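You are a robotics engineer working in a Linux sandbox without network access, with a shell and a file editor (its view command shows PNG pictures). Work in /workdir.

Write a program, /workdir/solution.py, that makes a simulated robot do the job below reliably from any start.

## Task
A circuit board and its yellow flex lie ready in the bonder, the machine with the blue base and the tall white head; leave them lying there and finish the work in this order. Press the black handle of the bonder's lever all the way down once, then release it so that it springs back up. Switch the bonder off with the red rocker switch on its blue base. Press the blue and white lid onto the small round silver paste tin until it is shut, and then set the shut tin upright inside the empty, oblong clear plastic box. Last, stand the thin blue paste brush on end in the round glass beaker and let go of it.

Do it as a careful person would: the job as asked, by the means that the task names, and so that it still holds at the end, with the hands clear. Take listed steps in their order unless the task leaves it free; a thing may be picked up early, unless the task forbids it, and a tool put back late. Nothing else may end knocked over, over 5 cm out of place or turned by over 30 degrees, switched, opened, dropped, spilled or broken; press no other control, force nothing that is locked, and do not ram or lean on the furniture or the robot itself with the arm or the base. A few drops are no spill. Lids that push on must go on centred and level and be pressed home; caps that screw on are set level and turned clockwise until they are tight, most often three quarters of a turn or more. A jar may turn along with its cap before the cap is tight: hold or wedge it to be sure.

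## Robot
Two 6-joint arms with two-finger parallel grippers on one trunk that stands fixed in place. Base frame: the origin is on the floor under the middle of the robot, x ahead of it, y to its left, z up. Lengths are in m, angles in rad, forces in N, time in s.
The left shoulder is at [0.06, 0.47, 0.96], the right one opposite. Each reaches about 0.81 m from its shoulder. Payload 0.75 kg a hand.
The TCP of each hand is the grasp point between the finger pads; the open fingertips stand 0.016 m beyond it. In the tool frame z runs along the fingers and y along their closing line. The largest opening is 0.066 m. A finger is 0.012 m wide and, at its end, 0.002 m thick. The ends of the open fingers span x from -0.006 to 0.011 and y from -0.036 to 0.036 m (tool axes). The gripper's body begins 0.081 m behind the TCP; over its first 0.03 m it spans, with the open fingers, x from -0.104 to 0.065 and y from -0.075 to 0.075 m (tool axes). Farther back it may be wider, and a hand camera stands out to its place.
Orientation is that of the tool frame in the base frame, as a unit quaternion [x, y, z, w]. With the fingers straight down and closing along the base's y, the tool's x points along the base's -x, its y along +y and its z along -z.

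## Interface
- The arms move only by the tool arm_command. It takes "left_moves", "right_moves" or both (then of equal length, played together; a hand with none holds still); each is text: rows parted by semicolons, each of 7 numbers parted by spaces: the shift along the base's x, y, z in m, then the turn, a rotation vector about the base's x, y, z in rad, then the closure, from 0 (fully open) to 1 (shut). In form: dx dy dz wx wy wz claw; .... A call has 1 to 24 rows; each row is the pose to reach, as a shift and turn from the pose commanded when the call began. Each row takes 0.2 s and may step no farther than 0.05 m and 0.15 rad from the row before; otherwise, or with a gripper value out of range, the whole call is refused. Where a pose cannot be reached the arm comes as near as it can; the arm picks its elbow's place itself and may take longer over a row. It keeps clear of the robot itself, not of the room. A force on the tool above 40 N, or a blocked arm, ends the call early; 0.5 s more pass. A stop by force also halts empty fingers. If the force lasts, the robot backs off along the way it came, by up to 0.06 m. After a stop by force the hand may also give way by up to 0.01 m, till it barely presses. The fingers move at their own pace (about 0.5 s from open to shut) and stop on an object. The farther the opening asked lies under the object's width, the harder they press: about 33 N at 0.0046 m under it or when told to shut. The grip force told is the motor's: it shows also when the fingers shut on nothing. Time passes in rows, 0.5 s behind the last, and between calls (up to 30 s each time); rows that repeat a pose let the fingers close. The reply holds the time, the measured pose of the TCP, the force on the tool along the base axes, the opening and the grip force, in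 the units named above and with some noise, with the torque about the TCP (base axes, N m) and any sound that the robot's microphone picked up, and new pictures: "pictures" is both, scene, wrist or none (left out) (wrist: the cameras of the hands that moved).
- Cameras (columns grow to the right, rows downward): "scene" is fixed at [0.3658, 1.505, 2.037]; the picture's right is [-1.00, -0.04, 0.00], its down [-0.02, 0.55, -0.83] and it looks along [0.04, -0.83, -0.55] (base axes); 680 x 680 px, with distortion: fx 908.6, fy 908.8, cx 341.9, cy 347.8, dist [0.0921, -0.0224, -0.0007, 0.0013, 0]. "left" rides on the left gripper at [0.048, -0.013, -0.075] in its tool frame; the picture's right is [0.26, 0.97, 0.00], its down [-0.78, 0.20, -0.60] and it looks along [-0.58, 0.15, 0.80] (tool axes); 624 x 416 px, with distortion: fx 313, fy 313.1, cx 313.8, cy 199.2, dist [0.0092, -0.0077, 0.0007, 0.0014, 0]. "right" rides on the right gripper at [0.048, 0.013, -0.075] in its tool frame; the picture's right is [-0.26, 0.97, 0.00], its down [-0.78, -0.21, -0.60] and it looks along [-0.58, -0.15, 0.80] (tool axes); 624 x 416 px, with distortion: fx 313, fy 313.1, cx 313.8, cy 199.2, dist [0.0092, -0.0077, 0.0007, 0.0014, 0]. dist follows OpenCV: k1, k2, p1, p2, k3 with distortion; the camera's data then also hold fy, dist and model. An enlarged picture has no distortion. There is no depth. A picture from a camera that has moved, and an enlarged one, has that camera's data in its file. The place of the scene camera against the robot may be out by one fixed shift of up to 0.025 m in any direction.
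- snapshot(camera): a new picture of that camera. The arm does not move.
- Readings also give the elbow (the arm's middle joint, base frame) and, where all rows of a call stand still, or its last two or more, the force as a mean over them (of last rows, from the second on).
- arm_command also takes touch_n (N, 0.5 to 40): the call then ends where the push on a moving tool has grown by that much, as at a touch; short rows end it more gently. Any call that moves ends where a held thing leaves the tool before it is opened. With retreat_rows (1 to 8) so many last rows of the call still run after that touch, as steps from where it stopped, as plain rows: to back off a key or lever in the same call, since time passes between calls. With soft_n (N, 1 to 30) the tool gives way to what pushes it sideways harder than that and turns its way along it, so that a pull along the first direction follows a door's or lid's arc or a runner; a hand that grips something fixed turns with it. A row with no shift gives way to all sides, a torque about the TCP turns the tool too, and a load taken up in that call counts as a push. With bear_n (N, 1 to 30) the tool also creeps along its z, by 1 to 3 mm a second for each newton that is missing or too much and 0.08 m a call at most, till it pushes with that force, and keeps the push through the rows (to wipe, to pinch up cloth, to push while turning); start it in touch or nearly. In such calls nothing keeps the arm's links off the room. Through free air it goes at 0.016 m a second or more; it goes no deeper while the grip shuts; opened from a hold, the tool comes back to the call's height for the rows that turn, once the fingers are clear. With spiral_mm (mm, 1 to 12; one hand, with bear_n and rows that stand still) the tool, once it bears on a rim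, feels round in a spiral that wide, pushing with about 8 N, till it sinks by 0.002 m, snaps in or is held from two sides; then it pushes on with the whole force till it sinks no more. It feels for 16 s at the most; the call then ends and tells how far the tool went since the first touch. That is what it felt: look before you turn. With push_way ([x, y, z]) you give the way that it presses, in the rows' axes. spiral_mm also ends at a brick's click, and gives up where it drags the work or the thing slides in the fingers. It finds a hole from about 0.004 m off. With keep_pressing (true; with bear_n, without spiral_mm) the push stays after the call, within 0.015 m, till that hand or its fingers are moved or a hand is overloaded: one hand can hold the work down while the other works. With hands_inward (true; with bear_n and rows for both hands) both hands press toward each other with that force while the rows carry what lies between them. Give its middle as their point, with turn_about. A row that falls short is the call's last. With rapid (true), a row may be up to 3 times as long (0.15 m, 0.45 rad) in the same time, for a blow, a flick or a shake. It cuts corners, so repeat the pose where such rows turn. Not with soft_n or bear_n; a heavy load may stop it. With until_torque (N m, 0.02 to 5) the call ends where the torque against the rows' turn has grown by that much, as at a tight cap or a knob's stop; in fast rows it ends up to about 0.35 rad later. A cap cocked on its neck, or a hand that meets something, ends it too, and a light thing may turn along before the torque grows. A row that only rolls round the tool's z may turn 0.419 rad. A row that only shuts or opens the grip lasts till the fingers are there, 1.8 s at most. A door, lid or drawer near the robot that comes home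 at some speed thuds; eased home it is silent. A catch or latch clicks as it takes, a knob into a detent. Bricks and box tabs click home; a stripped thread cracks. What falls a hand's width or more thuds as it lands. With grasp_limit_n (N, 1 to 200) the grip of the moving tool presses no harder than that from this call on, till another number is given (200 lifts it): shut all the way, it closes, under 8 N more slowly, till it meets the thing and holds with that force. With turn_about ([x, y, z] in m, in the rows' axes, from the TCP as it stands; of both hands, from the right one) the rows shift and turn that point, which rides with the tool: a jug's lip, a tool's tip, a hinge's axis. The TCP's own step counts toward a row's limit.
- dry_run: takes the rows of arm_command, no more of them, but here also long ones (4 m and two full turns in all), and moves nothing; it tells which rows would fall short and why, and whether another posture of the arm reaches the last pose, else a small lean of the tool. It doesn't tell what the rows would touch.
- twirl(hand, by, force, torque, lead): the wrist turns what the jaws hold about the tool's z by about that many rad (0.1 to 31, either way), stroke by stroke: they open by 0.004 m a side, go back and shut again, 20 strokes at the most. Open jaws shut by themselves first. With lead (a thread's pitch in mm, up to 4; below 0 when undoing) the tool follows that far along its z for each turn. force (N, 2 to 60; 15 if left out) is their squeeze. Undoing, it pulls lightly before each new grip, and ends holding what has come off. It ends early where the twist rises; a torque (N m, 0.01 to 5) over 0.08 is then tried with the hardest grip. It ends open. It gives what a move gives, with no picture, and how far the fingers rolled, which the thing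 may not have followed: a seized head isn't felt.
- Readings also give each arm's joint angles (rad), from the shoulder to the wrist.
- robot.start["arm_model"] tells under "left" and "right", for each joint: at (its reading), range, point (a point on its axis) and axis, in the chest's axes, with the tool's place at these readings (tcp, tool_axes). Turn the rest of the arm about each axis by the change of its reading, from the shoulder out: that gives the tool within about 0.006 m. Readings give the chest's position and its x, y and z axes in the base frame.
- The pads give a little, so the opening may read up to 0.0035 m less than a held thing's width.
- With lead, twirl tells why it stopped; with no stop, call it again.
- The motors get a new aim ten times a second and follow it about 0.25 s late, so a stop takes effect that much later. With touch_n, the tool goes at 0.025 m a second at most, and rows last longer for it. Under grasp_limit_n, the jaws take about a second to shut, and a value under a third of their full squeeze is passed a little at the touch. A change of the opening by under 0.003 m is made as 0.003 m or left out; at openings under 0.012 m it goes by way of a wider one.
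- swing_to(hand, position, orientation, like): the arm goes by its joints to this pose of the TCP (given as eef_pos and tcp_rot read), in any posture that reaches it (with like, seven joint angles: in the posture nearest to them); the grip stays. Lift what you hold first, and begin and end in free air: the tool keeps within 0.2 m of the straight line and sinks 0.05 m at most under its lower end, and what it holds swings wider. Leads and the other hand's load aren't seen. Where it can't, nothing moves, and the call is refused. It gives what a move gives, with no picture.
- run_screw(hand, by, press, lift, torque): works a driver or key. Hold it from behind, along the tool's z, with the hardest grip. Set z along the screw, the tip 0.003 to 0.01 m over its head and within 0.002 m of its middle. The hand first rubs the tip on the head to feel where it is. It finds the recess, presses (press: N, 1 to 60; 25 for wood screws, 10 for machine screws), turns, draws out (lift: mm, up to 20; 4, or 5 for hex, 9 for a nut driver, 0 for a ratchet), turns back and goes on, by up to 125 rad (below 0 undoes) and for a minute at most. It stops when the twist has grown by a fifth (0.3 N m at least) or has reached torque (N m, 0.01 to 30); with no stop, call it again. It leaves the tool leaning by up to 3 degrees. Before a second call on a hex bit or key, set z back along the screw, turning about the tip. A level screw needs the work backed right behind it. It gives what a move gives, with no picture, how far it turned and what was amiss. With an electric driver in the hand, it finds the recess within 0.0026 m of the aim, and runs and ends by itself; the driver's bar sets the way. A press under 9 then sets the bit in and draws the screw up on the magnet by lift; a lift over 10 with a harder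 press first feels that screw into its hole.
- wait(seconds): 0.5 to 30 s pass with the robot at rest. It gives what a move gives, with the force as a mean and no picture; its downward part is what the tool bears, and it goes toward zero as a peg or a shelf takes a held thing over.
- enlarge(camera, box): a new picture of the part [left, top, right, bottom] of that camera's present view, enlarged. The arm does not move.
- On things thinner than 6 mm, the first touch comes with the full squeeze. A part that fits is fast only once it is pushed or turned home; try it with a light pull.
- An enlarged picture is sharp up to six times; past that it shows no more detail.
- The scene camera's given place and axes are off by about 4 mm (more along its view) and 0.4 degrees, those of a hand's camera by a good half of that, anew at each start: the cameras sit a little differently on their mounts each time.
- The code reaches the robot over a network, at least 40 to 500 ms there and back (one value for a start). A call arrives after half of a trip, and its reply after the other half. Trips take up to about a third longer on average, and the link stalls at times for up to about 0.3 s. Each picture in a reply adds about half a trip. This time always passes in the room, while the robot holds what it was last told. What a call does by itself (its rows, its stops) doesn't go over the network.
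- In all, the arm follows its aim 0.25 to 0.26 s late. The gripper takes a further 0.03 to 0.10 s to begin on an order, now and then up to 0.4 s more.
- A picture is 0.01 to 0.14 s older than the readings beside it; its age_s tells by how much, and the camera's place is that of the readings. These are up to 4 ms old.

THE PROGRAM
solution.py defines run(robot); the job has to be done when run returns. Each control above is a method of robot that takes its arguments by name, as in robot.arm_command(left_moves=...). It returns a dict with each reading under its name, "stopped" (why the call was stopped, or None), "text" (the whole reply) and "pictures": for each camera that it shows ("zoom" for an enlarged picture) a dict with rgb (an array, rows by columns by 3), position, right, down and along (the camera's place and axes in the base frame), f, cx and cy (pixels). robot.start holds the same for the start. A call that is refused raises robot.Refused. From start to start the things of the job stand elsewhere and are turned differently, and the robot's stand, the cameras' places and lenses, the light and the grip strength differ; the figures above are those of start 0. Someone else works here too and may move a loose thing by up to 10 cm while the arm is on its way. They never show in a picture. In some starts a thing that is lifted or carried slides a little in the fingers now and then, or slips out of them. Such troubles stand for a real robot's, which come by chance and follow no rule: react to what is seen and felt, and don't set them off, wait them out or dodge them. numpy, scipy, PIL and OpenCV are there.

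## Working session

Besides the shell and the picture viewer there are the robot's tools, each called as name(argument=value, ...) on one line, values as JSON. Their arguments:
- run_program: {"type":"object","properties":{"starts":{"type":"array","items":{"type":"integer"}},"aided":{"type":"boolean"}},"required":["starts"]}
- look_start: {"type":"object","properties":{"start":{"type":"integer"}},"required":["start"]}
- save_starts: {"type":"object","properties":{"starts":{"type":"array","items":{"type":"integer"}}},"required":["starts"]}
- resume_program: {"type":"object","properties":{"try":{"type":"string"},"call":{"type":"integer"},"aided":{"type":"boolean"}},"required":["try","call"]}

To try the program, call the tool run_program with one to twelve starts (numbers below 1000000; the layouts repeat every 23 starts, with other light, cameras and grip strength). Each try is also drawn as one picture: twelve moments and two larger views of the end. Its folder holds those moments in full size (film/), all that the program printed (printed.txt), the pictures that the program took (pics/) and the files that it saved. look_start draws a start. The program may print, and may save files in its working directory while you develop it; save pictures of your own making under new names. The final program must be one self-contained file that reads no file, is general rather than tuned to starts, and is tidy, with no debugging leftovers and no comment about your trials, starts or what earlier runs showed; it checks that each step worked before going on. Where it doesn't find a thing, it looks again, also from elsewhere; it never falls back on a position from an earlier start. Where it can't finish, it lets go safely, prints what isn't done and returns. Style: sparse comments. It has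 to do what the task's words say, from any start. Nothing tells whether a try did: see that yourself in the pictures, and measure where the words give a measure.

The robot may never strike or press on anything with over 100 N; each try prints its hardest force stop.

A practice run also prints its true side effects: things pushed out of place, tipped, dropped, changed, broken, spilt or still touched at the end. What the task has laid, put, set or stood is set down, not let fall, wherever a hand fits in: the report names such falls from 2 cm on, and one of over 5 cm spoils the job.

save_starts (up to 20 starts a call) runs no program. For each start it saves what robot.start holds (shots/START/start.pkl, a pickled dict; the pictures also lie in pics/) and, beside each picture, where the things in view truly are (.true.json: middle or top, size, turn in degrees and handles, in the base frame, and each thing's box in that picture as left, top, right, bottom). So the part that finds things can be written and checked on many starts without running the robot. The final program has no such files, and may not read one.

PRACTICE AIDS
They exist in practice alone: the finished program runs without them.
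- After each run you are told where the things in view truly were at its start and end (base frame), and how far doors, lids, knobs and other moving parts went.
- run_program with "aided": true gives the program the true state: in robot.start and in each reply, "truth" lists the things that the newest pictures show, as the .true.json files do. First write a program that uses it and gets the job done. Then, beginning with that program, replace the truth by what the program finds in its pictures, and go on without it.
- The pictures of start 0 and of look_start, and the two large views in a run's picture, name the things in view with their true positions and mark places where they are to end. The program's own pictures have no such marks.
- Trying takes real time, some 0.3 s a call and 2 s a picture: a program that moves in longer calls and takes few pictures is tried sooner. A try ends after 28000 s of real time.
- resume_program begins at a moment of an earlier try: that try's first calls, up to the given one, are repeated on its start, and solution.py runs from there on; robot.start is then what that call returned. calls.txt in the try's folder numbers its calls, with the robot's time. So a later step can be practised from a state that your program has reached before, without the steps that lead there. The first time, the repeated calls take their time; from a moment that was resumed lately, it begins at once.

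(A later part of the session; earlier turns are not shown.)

```bash
cd /workdir && cat parts/00_head.py parts/05_sizes.py parts/60_robot.py
```

```text
"""Work the bonder, shut and box the paste tin, and stand the brush in the beaker."""
import collections
import functools
import itertools

import cv2
import numpy as np
from scipy import ndimage
from scipy.optimize import least_squares
from scipy.spatial.transform import Rotation

X, Y, Z = np.eye(3)
FINGERS_DOWN = np.diag([-1.0, 1.0, -1.0])


def unit(v):
    v = np.asarray(v, float)
    return v / np.linalg.norm(v, axis=-1, keepdims=True)


def norm(v):
    return np.linalg.norm(v, axis=-1)


def rot(vector):
    return cv2.Rodrigues(np.asarray(vector, float))[0]


def rotvec(matrix):
    return Rotation.from_matrix(matrix).as_rotvec()


def heading(angle):
    return np.array([np.cos(angle), np.sin(angle), 0.0])


def bearing(v):
    return np.arctan2(v[1], v[0])


def wrap(angle, period=2 * np.pi):
    return (angle + period / 2) % period - period / 2


def attitude(yaw, lean, roll=0.0):
    """Tool axes with the fingers leaning from straight down toward the heading yaw."""
    return rot(Z * yaw) @ rot(-Y * lean) @ FINGERS_DOWN @ rot(Z * roll)


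def turn_onto(a, b):
    """The least turn that takes the direction a onto b."""
    axis = np.cross(a, b)
    return rot(axis * np.arctan2(norm(axis), a @ b) / max(norm(axis), 1e-12))


# ---------------------------------------------------------------- sizes of the things

LID_RADIUS, LID_HEIGHT, LABEL_RADIUS = 0.028, 0.009, 0.02305
TIN_RADIUS, TIN_WALL, TIN_HEIGHT, SHUT_HEIGHT = 0.0249, 0.0013, 0.016, 0.0185
BOX_HALF, BOX_CORNER, BOX_HEIGHT, BOX_FLOOR = np.array([0.077, 0.0413]), 0.022, 0.06, 0.004
BEAKER_RADIUS, BEAKER_HEIGHT, BEAKER_FLOOR = 0.0343, 0.094, 0.006
BRUSH_END, BRUSH_FERRULE, BRUSH_BRISTLES, BRUSH_RADIUS = 0.1125, 0.052, 0.082, 0.0045

# The bonder's parts, from its switch: x toward its back, y to the left, z up.
SWITCH_HEIGHT, BASE_FRONT = 0.055, -0.03
HANDLE, HANDLE_RADIUS, HANDLE_HALF = np.array([-0.045, -0.288, 0.339]), 0.012, 0.0425
PIVOT, LEVER_TRAVEL = np.array([0.105, -0.258, 0.234]), np.radians(62)


def circle(radius, count=72):
    angles = (np.arange(count) + 0.01) * 2 * np.pi / count
    return radius * np.c_[np.cos(angles), np.sin(angles), np.zeros(count)]


def evenly(ring, count):
    ring = np.vstack([ring, ring[:1]])
    run = np.r_[0, np.cumsum(norm(np.diff(ring, axis=0)))]
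    return np.array([np.interp(np.arange(count) * run[-1] / count, run, column) for column in ring.T]).T


def tangents_of(ring):
    return unit(np.roll(ring, -1, axis=0) - np.roll(ring, 1, axis=0))


# Each loose thing's outline, about its foot. The brush's x runs toward the bristles.
HEIGHT = {"lid": LID_HEIGHT, "tin": TIN_HEIGHT, "shut tin": SHUT_HEIGHT,
          "box": BOX_HEIGHT, "beaker": BEAKER_HEIGHT, "brush": BRUSH_RADIUS}
OUTLINE = {"lid": circle(LABEL_RADIUS), "tin": circle(TIN_RADIUS), "shut tin": circle(LABEL_RADIUS),
           "box": evenly(circle(BOX_CORNER) + np.sign(circle(1)) * np.r_[BOX_HALF - BOX_CORNER, 0], 96),
           "beaker": circle(BEAKER_RADIUS), "brush": np.outer(np.linspace(-BRUSH_END, BRUSH_END, 45), X)}
LABELLED = ("lid", "shut tin")


def outline_of(name, place, yaw=0.0):
    return place + HEIGHT[name] * Z + OUTLINE[name] @ rot(Z * yaw).T


def body_of(name):
    """Balls (x, y, z, radius) that cover a thing that can be carried."""
    radius = BRUSH_RADIUS if name == "brush" else HEIGHT[name] / 2
    centres = (OUTLINE[name][::2] if name == "brush" else circle(LID_RADIUS - radius, 16)) + radius * Z
    return np.c_[centres, np.full(len(centres), radius)]


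# ---------------------------------------------------------------- looking about, picking up, setting down

# Shift, yaw and lean of the left hand's calibration poses, from its home; the right's are mirrored.
TOUR = [(0.0, -0.1, -0.08, 0.0, 0.0), (0.02, 0.0, -0.12, 0.1, 0.2), (-0.05, -0.07, -0.02, -0.5, 0.1),
        (0.02, 0.06, -0.05, 0.0, -0.1), (0.02, -0.12, -0.1, 0.5, 0.0), (0.01, -0.2, -0.11, -0.2, 0.1),
        (0.02, -0.3, -0.12, -0.1, 0.0), (0.03, -0.38, -0.12, -0.4, 0.25)]
LEANS, YAWS = np.arange(6) * 0.15, np.arange(-15, 16) * 0.2
PINCH_AT = {"lid": [0.0005 * Z], "tin": [0.004 * Z], "shut tin": [0.005 * Z],
            "brush": np.outer([0.022, 0.045, 0.068, -0.015, -0.055], X)}
WIDTH = {"lid": 2 * LID_RADIUS, "tin": 0.05, "shut tin": 2 * LID_RADIUS, "brush": 2 * BRUSH_RADIUS}
HOVER, OVER_ALL, DRIFT = 0.035, BEAKER_HEIGHT + 0.035, 0.025
LIFT = {"lid": 0.03, "tin": 0.03, "shut tin": 0.07, "brush": OVER_ALL}
Plan = collections.namedtuple("Plan", "rating merit hand hold way")


def pinches(name):
    """Tool poses in a thing's frame that pinch it with the ends of the fingers, each with its merit."""
    for lean in LEANS:
        tip = PAD * (1 + min(lean / 0.45, 1)) + FINGERTIP * Z
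        for point, yaw in itertools.product(PINCH_AT[name], (0.0, np.pi) if name == "brush" else (0.0,)):
            merit = 1.5 * np.cos(lean) - 12 * norm(point - PINCH_AT[name][0])
            yield merit, (point - attitude(yaw, lean) @ tip, attitude(yaw, lean))


def gape(name):
    return min(round(WIDTH[name] + 0.025, 2), OPEN)


def tool_pose(hold, place, frame):
    return place + frame @ hold[0], frame @ hold[1]


def descents(place, yaws=YAWS, height=HOVER):
    """Ways, as poses of a thing from first to last, on which it comes straight down to a place."""
    return [[(place + height * Z, rot(Z * yaw)), (place, rot(Z * yaw))] for yaw in yaws]


def lying(name, place, yaw):
    return descents(place, [yaw] if name == "brush" else YAWS)


class Worker:
    """The robot's skills at this bench."""

    def __init__(self, robot):
        self.robot = robot
        self.left, self.right = self.hands = Hand(robot, "left"), Hand(robot, "right")
        self.left.other, self.right.other = self.right, self.left
        self.room = Room(self.hands)
        self.scene_shift = np.zeros(3)

    @property
    def holder(self):
        return next((hand for hand in self.hands if hand.held), None)

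    def scene(self):
        picture = self.robot.snapshot(camera="scene")["pictures"]["scene"]
        return View(picture, picture["position"] + self.scene_shift, camera_axes(picture))

    def park(self, hand):
        if not hand.parked:
            self.room.travel(hand, hand.home + hand.offsets)

    def go(self, hand, q):
        if q is None:
            raise Trouble(f"a pose is out of the {hand.side} arm's reach")
        self.park(hand.other)
        try:
            self.room.travel(hand, q)
        except Trouble:
            # Drawing back from the full stretch, the joints' friction alone can read as a stopping force.
            if hand.q[2] > min(q[2], ELBOW_OFFSET + 0.6):
                raise
            self.check_hold(hand)
            self.room.travel(hand, q)
        self.check_hold(hand)

    def calibrate(self, hand):
        """Calibrate an arm on a short tour, and give the views that it had."""
        pictures, angles = [self.robot.start["pictures"][hand.side]], [hand.home]
        home, mirror = hand.told.pose(hand.home)[0], 1 if hand is self.left else -1
        for x, y, z, yaw, lean in TOUR:
            hand.line(home + [x, y * mirror, z], attitude(yaw * mirror, lean), 0.03)
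            pictures.append(hand.snapshot())
            angles.append(hand.angles)
        hand.calibrate_lens(pictures)
        hand.calibrate_joints(pictures, np.array(angles))
        return list(map(hand.view, pictures, angles))

    def get_bearings(self):
        room, scene = self.room, self.scene()
        views = self.calibrate(self.right)
        self.right.line(*self.right.arm.pose(self.right.home + self.right.offsets)[:2], 0.03)
        views += self.calibrate(self.left)
        room.switch = locate_switch(views, 0.006)
        if room.switch is None:
            raise Trouble("the bonder's switch is not to be seen")
        room.yaw = bonder_yaw(views[len(TOUR) + 1:], room.switch)
        for spot in switch_spots(scene)[:1]:
            self.scene_shift = np.clip(room.switch - scene.on_plane(spot, room.switch), -0.05, 0.05)
        room.chart(views)

    def find_missing(self):
        for name in self.room.loose:
            if name not in (*self.room.things, self.left.held, self.right.held):
                self.find(name)

    def guesses(self, name):
        room = self.room
        yield from filter(None, [room.things.get(name) or room.lost.get(name)])
        yield from candidates(self.scene(), name, room)
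        for y in np.arange(0, FIELD[0, 1], -0.15):
            yield room.on_bonder([-0.14, y, -SWITCH_HEIGHT]), room.yaw

    def find(self, name):
        """Go and see where a loose thing is now; a new place has to be seen twice."""
        for guess in self.guesses(name):
            found = self.sighting(name, guess, 0.24) or self.sighting(name, guess, 0.34)
            if found and norm(found[0] - guess[0]) > 0.02:
                guess, found = found, self.sighting(name, found, 0.2)
            if found and norm(found[0] - guess[0]) <= 0.02:
                self.room.lost.pop(name, None)
                return found
            self.room.things.pop(name, None)
        raise Trouble(f"the {name} is not to be found")

    def sighting(self, name, guess, distance):
        room, (place, yaw) = self.room, guess
        hand = min(self.hands, key=lambda h: norm(place - h.arm.shoulder) + 0.6 * norm(place - h.p))
        try:
            self.go(hand, room.viewpoint(hand, outline_of(name, place, yaw), distance, above=OVER_ALL))
            return self.inspect(hand, name) if name in room.survey(hand.look(), name) else None
        except Trouble:
            return None

    def examine(self, hand, name, in_view, guess=None):
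        """Measure a thing closely where it is believed to be. Gives None if it is not there."""
        place, yaw = guess or self.room.things[name]
        return measure(hand.look(outline_of(name, place, yaw)), name, place, yaw, in_view, NUDGES)

    def inspect(self, hand, name, in_view=0.3):
        found = self.examine(hand, name, in_view)
        if not found:
            raise Trouble(f"the {name} is not where it was")
        self.room.things[name] = found
        return found

    def best_way(self, hand, name, hold, ways):
        """The rating of the best of the ways for a thing in that hold, and that way."""
        tin = self.room.things.get("tin")
        on_tin = tin is not None and norm((tin[0] - ways[0][-1][0])[:2]) < LID_RADIUS
        shapes = self.room.obstacles(hand, [name, "other arm"] + ["tin"] * int(on_tin))
        present = hand.axes

        def rating(way):
            poses = [tool_pose(hold, *pose) for pose in way]
            p, axes = poses[-1]
            value = self.room.rate(hand, poses[::-1] + [(p - 0.04 * axes[:, 2], axes)], shapes, gape(name))
            return value + 0.3 * (value > 0 and bool(hand.held) and norm(rotvec(axes @ present.T)) < 0.09)

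        return max(((rating(way), way) for way in ways), key=lambda rated: rated[0])

    def workable(self, name, ways, among=None):
        """The plans with which a hand can go one of the ways, the best first."""
        if among is None:
            among = [Plan(np.inf, merit, hand, hold, None) for hand in self.hands for merit, hold in pinches(name)]
        rated = [(plan, *self.best_way(plan.hand, name, plan.hold, ways)) for plan in among]
        plans = [plan._replace(rating=min(plan.rating, rating), way=way) for plan, rating, way in rated if rating > 0]
        return sorted(plans, key=lambda plan: -plan.rating - plan.merit)

    def fetch(self, name, goal):
        """Pick a thing up in a hold that suits the goal, if need be after laying it somewhere handier."""
        self.find_missing()
        if self.holder:
            return self.holder
        for _ in range(3):
            start = lying(name, *self.find(name))
            finishers = self.workable(name, goal())
            for plan in self.workable(name, start, finishers)[:1]:
                self.pick(plan.hand, name, plan.hold, plan.way)
                return plan.hand
            self.shift(name, lambda ways: self.workable(name, ways, finishers))
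        raise Trouble(f"the {name} cannot be held as its goal needs")

    def free_places(self, name, near):
        """Ways down to free places on the bench, the nearest first."""
        room, body = self.room, body_of(name)
        shapes = room.obstacles(self.left, (name, "other arm", "stand"))
        grid = list(itertools.product((-0.18, -0.14, -0.1), np.arange(-0.85, 0, 0.04), [-SWITCH_HEIGHT]))
        for place in sorted(room.on_bonder(grid), key=lambda spot: norm(spot - near)):
            for yaw in room.yaw + np.array([-2.1, -1.6, -1.1, 1.1, 1.6, 2.1] if name == "brush" else [0]):
                points = place + body[:, :3] @ rot(Z * yaw).T
                if min((shape(points) - body[:, 3]).min() for shape in shapes) > 0.02:
                    yield lying(name, place, yaw)

    def shift(self, name, suits):
        place, yaw = self.room.things[name]
        takers = self.workable(name, lying(name, place, yaw))
        for ways in self.free_places(name, place) if takers else ():
            for _, _, hand, hold, way in self.workable(name, ways, takers)[:1] if len(suits(ways)) > 1 else ():
                self.pick(hand, name, hold, self.best_way(hand, name, hold, lying(name, place, yaw))[1])
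                self.carry(hand, way)
                self.set_down(hand, way[-1])
                return
        raise Trouble(f"the {name} is out of reach")

    def pick(self, hand, name, hold, way):
        room, (place, frame) = self.room, way[-1]

        def look_again(slack=DRIFT):
            found, yaw = self.inspect(hand, name, 0.2)
            turned = rot(Z * yaw) if name == "brush" else frame
            if norm(found - place) + BRUSH_END * norm((turned - frame) @ X) > slack:
                raise Trouble(f"the {name} has moved")
            return found, turned

        p, axes = tool_pose(hold, place, frame)
        hand.grip(gape(name))
        self.go(hand, room.posture(hand, p - 0.04 * axes[:, 2], axes))
        room.survey(hand.look())
        place, frame = look_again(2 * DRIFT)
        q = hand.solve(*tool_pose(hold, place, frame))
        if room.clearance(hand, q, room.obstacles(hand, (name, "tin")), gape(name), True) < -0.003:
            raise Trouble(f"something is too close to the {name}")
        p, axes = tool_pose(hold, place, frame)
        hand.settle(p + 0.025 * Z, axes, 0.003)
        place, frame = look_again()
        p, axes = tool_pose(hold, place, frame)
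        if name == "brush":
            hand.settle(p + 0.016 * Z, axes, 0.002)
            hand.touch_down(p, axes)
            room.things[name] = place + Z * (hand.p - p), bearing(frame[:, 0])
        else:
            hand.settle(p + 0.004 * Z, axes, 0.0015)
            hand.line(tool_pose(hold, *look_again())[0] - 0.001 * Z, axes, free=False)
        place = look_again()[0]
        hand.grip(0.0)
        place = place + hand.axes[:, 1] * ((hand.p - place) @ hand.axes[:, 1])
        hand.held, hand.hold = name, ((hand.p - place) @ frame, frame.T @ hand.axes)
        del room.things[name]
        self.lift(hand, LIFT[name])

    def lift(self, hand, height):
        """Raise the load straight up by that much, or as far as there is room."""
        self.check_hold(hand)
        p, axes, shapes = hand.p, hand.axes, self.room.obstacles(hand)
        for rise in np.linspace(height, 0.03, 5):
            q = self.room.posture(hand, p + rise * Z, axes, bend=0.5)
            if q is not None and self.room.clearance(hand, q, shapes, round(hand.opening, 2)) > 0.015:
                break
        hand.line(p + rise * Z, axes)
        self.check_hold(hand)

    def check_hold(self, hand):
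        name = hand.held
        if name and not WIDTH[name] - 0.006 < hand.opening < WIDTH[name] + 0.004:
            self.forget_load(hand)
            raise Trouble(f"the {name} is not in the fingers")

    def forget_load(self, hand):
        place, frame = hand.held_pose
        self.room.things[hand.held] = np.r_[place[:2], self.room.height], bearing(frame[:, 0])
        hand.held = None

    def remeasure(self, hand):
        """See how a round thing lies in the fingers now."""
        place, frame = hand.held_pose
        view = hand.look(place + (1.4 * OUTLINE[hand.held] + HEIGHT[hand.held] * Z) @ frame.T, at_load=True)
        guesses = [(place + 0.007 * hand.axes @ shift, rot(tilt * hand.axes[:, 1]) @ frame)
                   for tilt in (0, 0.25, -0.25, 0.5, -0.5) for shift in (0 * Z, Z, -Z, X, -X)]
        fit = best_fit((fit_rim(view, hand.held, *guess, 0.15) for guess in guesses), 0.5)
        if not fit:
            raise Trouble(f"the {hand.held} has shifted in the fingers")
        hand.hold = (hand.p - fit.place) @ fit.axes, fit.axes.T @ hand.axes

    def way_to(self, hand, goal):
        rating, way = self.best_way(hand, hand.held, hand.hold, goal())
        if rating < 0:
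            raise Trouble(f"the {hand.held} cannot be brought to its place in this hold")
        return way

    def look_past_load(self, hand, name, goal):
        """Look for a thing about its last place without setting the load down."""
        room, place = self.room, self.room.things[name][0]
        over = hand.solve(*tool_pose(hand.hold, *self.way_to(hand, goal)[0]), False)
        for side in (0, 0.08, -0.08):
            self.go(hand, room.viewpoint(hand, place + side * Y + circle(0.1), 0.22, toward=over))
            if name in room.survey(hand.look()):
                return
        room.lose(name)

    def beside_tin(self, hand, way):
        """A posture that shows the whole tin past the load, if possible turned as it will be over the tin."""
        over = hand.solve(*tool_pose(hand.hold, *way[0]), False)
        rim = self.room.things["tin"][0] + TIN_HEIGHT * Z + circle(1.25 * TIN_RADIUS)
        viewpoint = functools.partial(self.room.viewpoint, hand, rim, 0.125, toward=over, facing=(0.5 * Z,))
        try:
            return viewpoint(leans=())
        except Trouble:
            return viewpoint(leans=(norm(rotvec(turn_onto(-Z, hand.hold[1][:, 2]))),))

    def bring(self, hand, name, goal):
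        """Carry the load to just over its place on or in the named thing, and see that that is there."""
        room, gets_hidden = self.room, name == "tin"
        for slack in (0.005, 0.01, DRIFT, DRIFT) if gets_hidden else (DRIFT,) * 4:
            if gets_hidden:
                self.go(hand, self.beside_tin(hand, self.way_to(hand, goal)))
            if not gets_hidden or self.still_there(hand, name, 0.6, DRIFT):
                self.carry(hand, self.way_to(hand, goal))
                measured = room.things[name]
                if hand.sight().shows((outline_of(name, *measured) - hand.p) @ hand.axes).mean() < 0.22:
                    self.lift(hand, 0.03)
                if self.still_there(hand, name, 0.15, slack):
                    if gets_hidden:
                        room.things[name] = measured
                    return self.way_to(hand, goal)
            if name not in room.survey(hand.look()):
                self.look_past_load(hand, name, goal)
        raise Trouble(f"the {name} does not keep its place")

    def still_there(self, hand, name, in_view, slack):
        place = self.room.things[name][0]
        try:
            return norm(self.inspect(hand, name, in_view)[0] - place) < slack
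        except Trouble:
            return False

    def carry(self, hand, way):
        self.go(hand, hand.solve(*tool_pose(hand.hold, *way[0]), False))

    def set_down(self, hand, pose, back=0.04):
        p, axes = tool_pose(hand.hold, *pose)
        hand.settle(p + 0.014 * Z, axes, 0.002)
        self.check_hold(hand)
        hand.touch_down(p, axes)
        if hand.p[2] > p[2] + 0.025:
            raise Trouble(f"something is in the way of the {hand.held}")
        self.let_go(hand, back)

    def let_go(self, hand, back=0.04):
        name, p, axes = hand.held, hand.p, hand.axes
        self.forget_load(hand)
        hand.grip(gape(name))
        hand.line(p - back * axes[:, 2], axes)
```

```bash
cd /workdir && cat parts/70_job.py; ls runs/028_start248; cat runs/028_start248/printed.txt | tail -40
```

```text
# ---------------------------------------------------------------- the job

BRUSH_LEAN = 0.4


class Job(Worker):
    def __init__(self, robot):
        super().__init__(robot)
        self.lever_pressed = False
        self.marks_when_on = None
        self.tin_carried = self.tin_under_way = self.brush_carried = False

    def nearest(self, point):
        return min(self.hands, key=lambda hand: norm(point - hand.arm.shoulder))

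    def see_handle(self, hand, toward):
        room, rest = self.room, self.room.on_bonder(HANDLE)
        points = room.on_bonder(HANDLE + list(itertools.product([0], (-0.06, 0, 0.06), (-0.02, 0.02))))
        for distance in (0.18, 0.24, 0.14):
            self.go(hand, room.viewpoint(hand, points, distance, (0.6, 0.9, 1.2), toward, facing=()))
            handle = fit_handle(hand.look(), rest, room.yaw)
            if handle is not None:
                return handle
        raise Trouble("the lever's handle is not seen in its raised place")

    def work_lever(self):
        room = self.room
        handle, sideways = room.on_bonder(HANDLE), heading(room.yaw + np.pi / 2)
        hand, lever = self.nearest(handle), handle - room.on_bonder(PIVOT)
        shapes, underside = room.obstacles(hand, ("handle", "other arm")), np.array([0.016, 0, -0.018])

        def pose(angle, axes):
            """The shut fingers lie across the top of the handle."""
            top = handle - lever + rot(-sideways * angle) @ lever + HANDLE_RADIUS * Z
            return top - 0.01 * sideways - axes @ underside, axes

        def posture(angle):
            return hand.solve(*pose(angle, axes), False)

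        stroke = np.linspace(-0.03, LEVER_TRAVEL, 9)
        axes = max((attitude(room.yaw + turn, np.pi / 2 - 0.2) for turn in np.arange(-3, 5) * 0.1),
                   key=lambda a: room.rate(hand, [pose(angle, a) for angle in stroke], shapes, 0.0))
        top, bottom = pose(0, axes)[0], pose(LEVER_TRAVEL, axes)[0]
        before = hand.solve(top + 0.02 * Z - 0.07 * axes[:, 2], axes, False)
        hand.grip(0.0)
        if not self.lever_pressed:
            handle = self.see_handle(hand, before)
            self.go(hand, before)
            above = pose(0, axes)[0] + 0.012 * Z
            hand.settle(above, axes, 0.003)
            try:
                hand.follow([posture(angle) for angle in np.arange(0, 0.85, 0.04)], free=False)
                ramp = zip(np.linspace(0.85, LEVER_TRAVEL, 20), np.linspace(1, 10, 20))
                hand.push([(posture(angle), force) for angle, force in ramp], underside)
                for force in (14, 18, 22, 26):
                    height = hand.p[2]
                    hand.push([(posture(LEVER_TRAVEL), force)] * 3, underside)
                    if force > 14 and abs(hand.p[2] - height) < 0.001 and height < bottom[2] + 0.01:
                        self.lever_pressed = True
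                        break
                hand.push([(posture(LEVER_TRAVEL), force) for force in (12, 8, 4, 0)], underside)
            finally:
                way_up = [angle for angle in np.arange(LEVER_TRAVEL, 0, -0.04) if pose(angle, axes)[0][2] > hand.p[2]]
                hand.follow([*map(posture, way_up), hand.solve(above, axes, False), before], free=False)
        if not self.lever_pressed:
            raise Trouble("the lever did not come to its stop")
        self.see_handle(hand, before)

    def switch_off(self):
        room, hand = self.room, self.nearest(self.room.switch)
        face, tip = room.switch + 0.003 * Z, PAD + FINGERTIP * Z
        shapes = room.obstacles(hand, ("base", "other arm"))
        options = [attitude(room.yaw + turn, lean) for turn in (0, -0.3, 0.3) for lean in (0.15, 0.3, 0.45)]
        axes = max(options, key=lambda a: -3 * a[2, 2] + room.rate(
            hand, [(face - a @ (tip + back * Z), a) for back in (0, 0.04)], shapes))
        over = face - axes @ (tip + 0.04 * Z)

        def read_marks():
            for back in (0, 0.02, 0.04):
                hand.settle(over - back * axes[:, 2], axes, 0.003)
                hand.grip(OPEN)
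                marks = switch_marks(hand.look(face + circle(0.025)), face)
                if marks:
                    return marks[0], marks[1] - marks[0]
            raise Trouble("the marks on the switch are not to be seen")

        self.go(hand, room.posture(hand, over, axes))
        off, toward_on = read_marks()
        self.marks_when_on = self.marks_when_on or norm(toward_on)
        for inward in (0.001, -0.002, 0.004):
            p = off + inward * unit(toward_on) - axes @ tip
            hand.grip(0.0)
            hand.settle(p + 0.012 * Z, axes, 0.0015)
            hand.heard = ""
            hand.line(p - 0.004 * Z, axes, 0.004, free=False)
            hand.push([(hand.q, force) for force in (2, 4, 6, 8, 8, 8, 4, 0)], tip)
            hand.line(p + 0.015 * Z, axes, free=False)
            off, toward_on = read_marks()
            if "click" in hand.heard or norm(toward_on) > 1.1 * self.marks_when_on:
                return
        raise Trouble("the switch did not go over")

    def shut_tin(self):
        room = self.room
        hand = self.fetch("lid", self.onto_tin)
        for hardest in (20, 25, 25):
            self.remeasure(hand)
            seat, frame = self.bring(hand, "tin", self.onto_tin)[-1]
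            self.line_up(hand, seat + 0.011 * Z, frame, 0.0008)
            if self.press_home(hand, seat, frame, hardest):
                hand.relax()
                self.let_go(hand)
                del room.things["lid"]
                room.things["shut tin"] = room.things.pop("tin")
                room.loose = ["shut tin", "box", "brush", "beaker"]
                return
            hand.line(hand.p + 0.03 * Z, hand.axes, free=False)
            self.check_hold(hand)
        raise Trouble("the lid does not go home")

    def line_up(self, hand, place, frame, within):
        for _ in range(4):
            self.check_hold(hand)
            self.remeasure(hand)
            if norm((hand.held_pose[0] - place) * [1, 1, 0.3]) < within:
                return
            hand.settle(*tool_pose(hand.hold, place, frame), 0.8 * within)

    def press_home(self, hand, seat, frame, hardest):
        hand.heard = ""
        for _ in range(3):
            hand.line(*tool_pose(hand.hold, seat + 0.005 * Z, frame), 0.004, free=False)
            miss = hand.held_pose[0] - seat
            if norm(miss[:2]) < 0.001 or miss[2] < 0.004:
                break
        q, middle = hand.q, (LID_HEIGHT * Z - hand.hold[0]) @ hand.hold[1]
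        for force in range(5, hardest + 1, 5):
            if not hand.push([(q, force - 2.5), (q, force), (q, force)], middle):
                break
            if "snap" in hand.heard:
                force = 16
                hand.push([(q, force)] * 3, middle)
                break
        self.check_hold(hand)
        self.remeasure(hand)
        place, axes = hand.held_pose
        hand.push([(q, share * force) for share in (0.5, 0.25, 0.1)], middle)
        return "snap" in hand.heard or abs(place[2] - seat[2]) < 0.002 and norm(axes[:2, 2]) < 0.06

    def tin_in_box(self):
        (box, yaw), (tin, _) = self.room.things["box"], self.room.things["shut tin"]
        return np.all(np.abs((tin - box) @ rot(Z * yaw)) < np.r_[BOX_HALF - 0.015, 0.02])

    def box_tin(self):
        room = self.room
        if "lid" in room.loose:
            self.shut_tin()
        if self.tin_carried and not self.holder:
            self.find("box")
            self.find("shut tin")
            if self.tin_in_box() and not self.tin_under_way:
                return
        self.tin_carried, self.tin_under_way = True, False
        hand = self.fetch("shut tin", self.into_box)
        self.tin_under_way = True
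        self.remeasure(hand)
        left_behind = measure(hand.look(), "tin", np.r_[hand.held_pose[0][:2], room.height], 0.0, 0.25)
        if left_behind:
            room.things["tin"] = left_behind
            room.loose[:1] = "lid", "tin"
            hand.held, hand.hold = "lid", (hand.hold[0] - (SHUT_HEIGHT - LID_HEIGHT) * Z, hand.hold[1])
            raise Trouble("the lid has come off")
        over, floor = self.bring(hand, "box", self.into_box)
        self.line_up(hand, *over, 0.002)
        self.set_down(hand, floor, 0.085)
        self.tin_under_way = False
        self.inspect(hand, "shut tin")
        self.inspect(hand, "box")
        if not self.tin_in_box():
            raise Trouble("the tin is not in the box")

    def beaker_seen_by(self, watcher):
        """The beaker's place as that hand sees it, since the two arms' calibrations differ; or None."""
        foot = self.room.things["beaker"][0]
        found = self.examine(watcher, "beaker", 0.5)
        for guess in () if found else candidates(watcher.look(), "beaker", self.room):
            if norm(guess[0] - foot) < 0.06:
                found = found or self.examine(watcher, "beaker", 0.5, guess)
        return found if found and norm(found[0] - foot) < 0.04 else None

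    def side_views(self, watcher, frame):
        """Views of what is over the beaker, across the brush's plane, each lined up on the beaker's rim."""
        room = self.room
        foot = room.things["beaker"][0]
        rim = foot + BEAKER_HEIGHT * Z
        points = np.vstack([foot + circle(0.05, 20), outline_of("beaker", foot)[::2],
                            np.linspace(foot, foot + 0.29 * unit(Z + frame[:, 0]), 60)])
        seen = False
        for distance, slope in ((None, 0), (0.36, 0.5), (0.44, 0.7), (0.3, 0.3)):
            if distance:
                watcher.grip(OPEN)
                room.travel(watcher, room.viewpoint(watcher, points, distance, (0.1, 0.3, 0.5, 0.7, 0.9),
                                                    above=OVER_ALL, facing=(slope * Z, 0.65 * frame[:, 1])))
            beaker = not watcher.parked and self.beaker_seen_by(watcher)
            if beaker:
                view, seen = watcher.look(points), True
                view.position += rim - view.on_plane(view.pixels(beaker[0] + BEAKER_HEIGHT * Z), rim, frame[:, 1])
                yield view
        if not seen:
            room.lose("beaker")

    def watch_brush(self, hand):
        """See with the other hand's camera that the beaker is there, and how the brush lies in the fingers."""
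        self.check_hold(hand)
        place, frame = hand.held_pose
        pinch = hand.p + hand.axes @ (PAD + 0.01 * Z)
        for view in self.side_views(hand.other, frame):
            fit = fit_brush(view, place + BRUSH_RADIUS * frame[:, 2], frame[:, 0], frame[:, 1], 0.5)
            if fit and norm(np.cross(fit.place - pinch, fit.axes)) < 0.025:
                frame = turn_onto(frame[:, 0], fit.axes) @ frame
                hand.hold = (hand.p - fit.place) @ frame + BRUSH_RADIUS * Z, frame.T @ hand.axes
                return
        raise Trouble("the brush and the beaker are not seen together")

    def brush_stands(self, view):
        """Whether the view shows the brush leaning on the beaker's rim from inside."""
        floor = self.room.things["beaker"][0] + BEAKER_FLOOR * Z
        for side in circle(1, 12):
            axis = unit(Z + 0.6 * side)
            middle = floor - (BEAKER_RADIUS - 0.008) * side + BRUSH_END * axis
            fit = fit_brush(view, middle, axis, unit(np.cross(axis, np.cross(axis, middle - view.position))))
            if fit and fit.in_view > 0.6 and norm(fit.place - middle) < 0.015:
                return True
        return False

    def stand_brush(self):
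        room = self.room
        foot = self.find("beaker")[0]
        if self.brush_carried and not self.holder:
            last_place = room.things.get("brush", (foot, 0.0))
            room.things["brush"], room.standing = (foot, 0.0), True
            hand = self.nearest(foot)
            self.go(hand, room.viewpoint(hand, np.vstack([foot + circle(0.03), foot + 0.2 * Z + circle(0.09)]), 0.36,
                                         above=OVER_ALL, facing=(0.4 * Z,)))
            room.standing = self.brush_stands(hand.look())
            if room.standing:
                return
            room.things["brush"] = last_place
        hand = self.fetch("brush", self.into_beaker)
        self.carry(hand, self.way_to(hand, self.into_beaker))
        self.brush_carried = True
        for _ in range(4):
            self.watch_brush(hand)
            over, bottom = self.way_to(hand, self.into_beaker)
            if norm(hand.held_pose[0] - over[0]) > 0.03 or norm(rotvec(hand.held_pose[1] @ over[1].T)) > 0.25:
                self.carry(hand, [over])
                continue
            hand.settle(*tool_pose(hand.hold, *over), 0.003)
            hand.line(*tool_pose(hand.hold, *bottom), 0.008, free=False)
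            self.watch_brush(hand)
            place, frame = hand.held_pose
            end = place + frame @ [-BRUSH_END, 0, BRUSH_RADIUS] - room.things["beaker"][0]
            if norm(end[:2]) < BEAKER_RADIUS and end[2] < BEAKER_FLOOR + 0.02:
                hand.line(hand.p - max(end[2] - BEAKER_FLOOR, 0.001) * Z, hand.axes, free=False)
                self.let_go(hand, 0.06)
                room.things["brush"], room.standing = room.things["beaker"], True
                if any(map(self.brush_stands, self.side_views(hand.other, frame))):
                    return
                raise Trouble("the brush did not stay in the beaker")
            hand.line(*tool_pose(hand.hold, *over))
        raise Trouble("the brush does not go into the beaker")

    def onto_tin(self):
        return descents(self.room.things["tin"][0] + (SHUT_HEIGHT - LID_HEIGHT) * Z)

    def into_box(self):
        place, yaw = self.room.things["box"]
        yaws = [yaw + side * np.pi / 2 + turn for side in (-1, 1) for turn in (-0.2, 0, 0.2)]
        return descents(place + BOX_FLOOR * Z, yaws, BOX_HEIGHT + 0.015)

    def into_beaker(self):
        """The brush goes in bristles up, and ends all but leaning on the rim."""
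        place, ways = self.room.things["beaker"][0], []
        back = BEAKER_RADIUS - 0.016 - (BEAKER_HEIGHT - BEAKER_FLOOR) * np.tan(BRUSH_LEAN)
        for yaw in np.copysign(np.arange(0.4, 1.5, 0.2), -place[1]):
            frame = rot(Z * yaw) @ rot(Y * (BRUSH_LEAN - np.pi / 2))
            ends = (place + (BEAKER_HEIGHT + 0.025) * Z - 0.005 * heading(yaw),
                    place + BEAKER_FLOOR * Z + back * heading(yaw))
            ways.append([(end + frame @ [BRUSH_END, 0, -BRUSH_RADIUS], frame) for end in ends])
        return ways

    def recover(self):
        """Set down what is held, and lift the hands off the bench."""
        for hand in self.hands if self.room.switch is not None else ():
            self.check_hold(hand)
            if hand.held:
                self.put_aside(hand)
            if hand.p[2] < self.room.height + 0.04:
                hand.grip(min(hand.opening + 0.02, OPEN))
                hand.line(hand.p - 0.04 * hand.axes[:, 2], hand.axes, free=False)

    def put_aside(self, hand):
        lowest = (hand.p + hand.load[:, :3] @ hand.axes.T)[:, 2].min()
        if self.room.clearance(hand, hand.q, self.room.obstacles(hand), round(hand.opening, 2)) < 0.01:
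            self.lift(hand, max(self.room.height + LIFT[hand.held] - lowest, 0.03))
        for ways in self.free_places(hand.held, hand.p):
            rating, way = self.best_way(hand, hand.held, hand.hold, ways)
            if rating > 0:
                self.carry(hand, way)
                self.set_down(hand, way[-1])
                return
        raise Trouble(f"there is no place to set the {hand.held} down")

    def withdraw(self, hand):
        if hand.held:
            hand.touch_down(hand.p, hand.axes, 50)
            self.let_go(hand)
        self.park(hand)


def attempt(robot, action, times, between=None):
    for _ in range(times):
        try:
            action()
            return True
        except (Trouble, robot.Refused, ArithmeticError, LookupError, TypeError, ValueError, cv2.error) as trouble:
            print(f"Trouble: {trouble}")
            if between:
                attempt(robot, between, 3)
    return False


def run(robot):
    job = Job(robot)
    steps = [("find the bonder", job.get_bearings), ("press and release the lever", job.work_lever),
             ("switch the bonder off", job.switch_off), ("shut the tin", job.shut_tin),
             ("set the tin in the box", job.box_tin), ("stand the brush in the beaker", job.stand_brush)]
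    while steps and attempt(robot, steps[0][1], 5, job.recover):
        steps.pop(0)
    for hand in job.hands if job.room.switch is not None else ():
        attempt(robot, functools.partial(job.withdraw, hand), 3)
    print("Not done: " + "; ".join(label for label, _ in steps) if steps else "All steps are done.")
calls.txt
film
film.png
log.pkl
pics
printed.txt
solution.py
trace.txt
Trouble: the beaker is not where it was
stand_brush True
```

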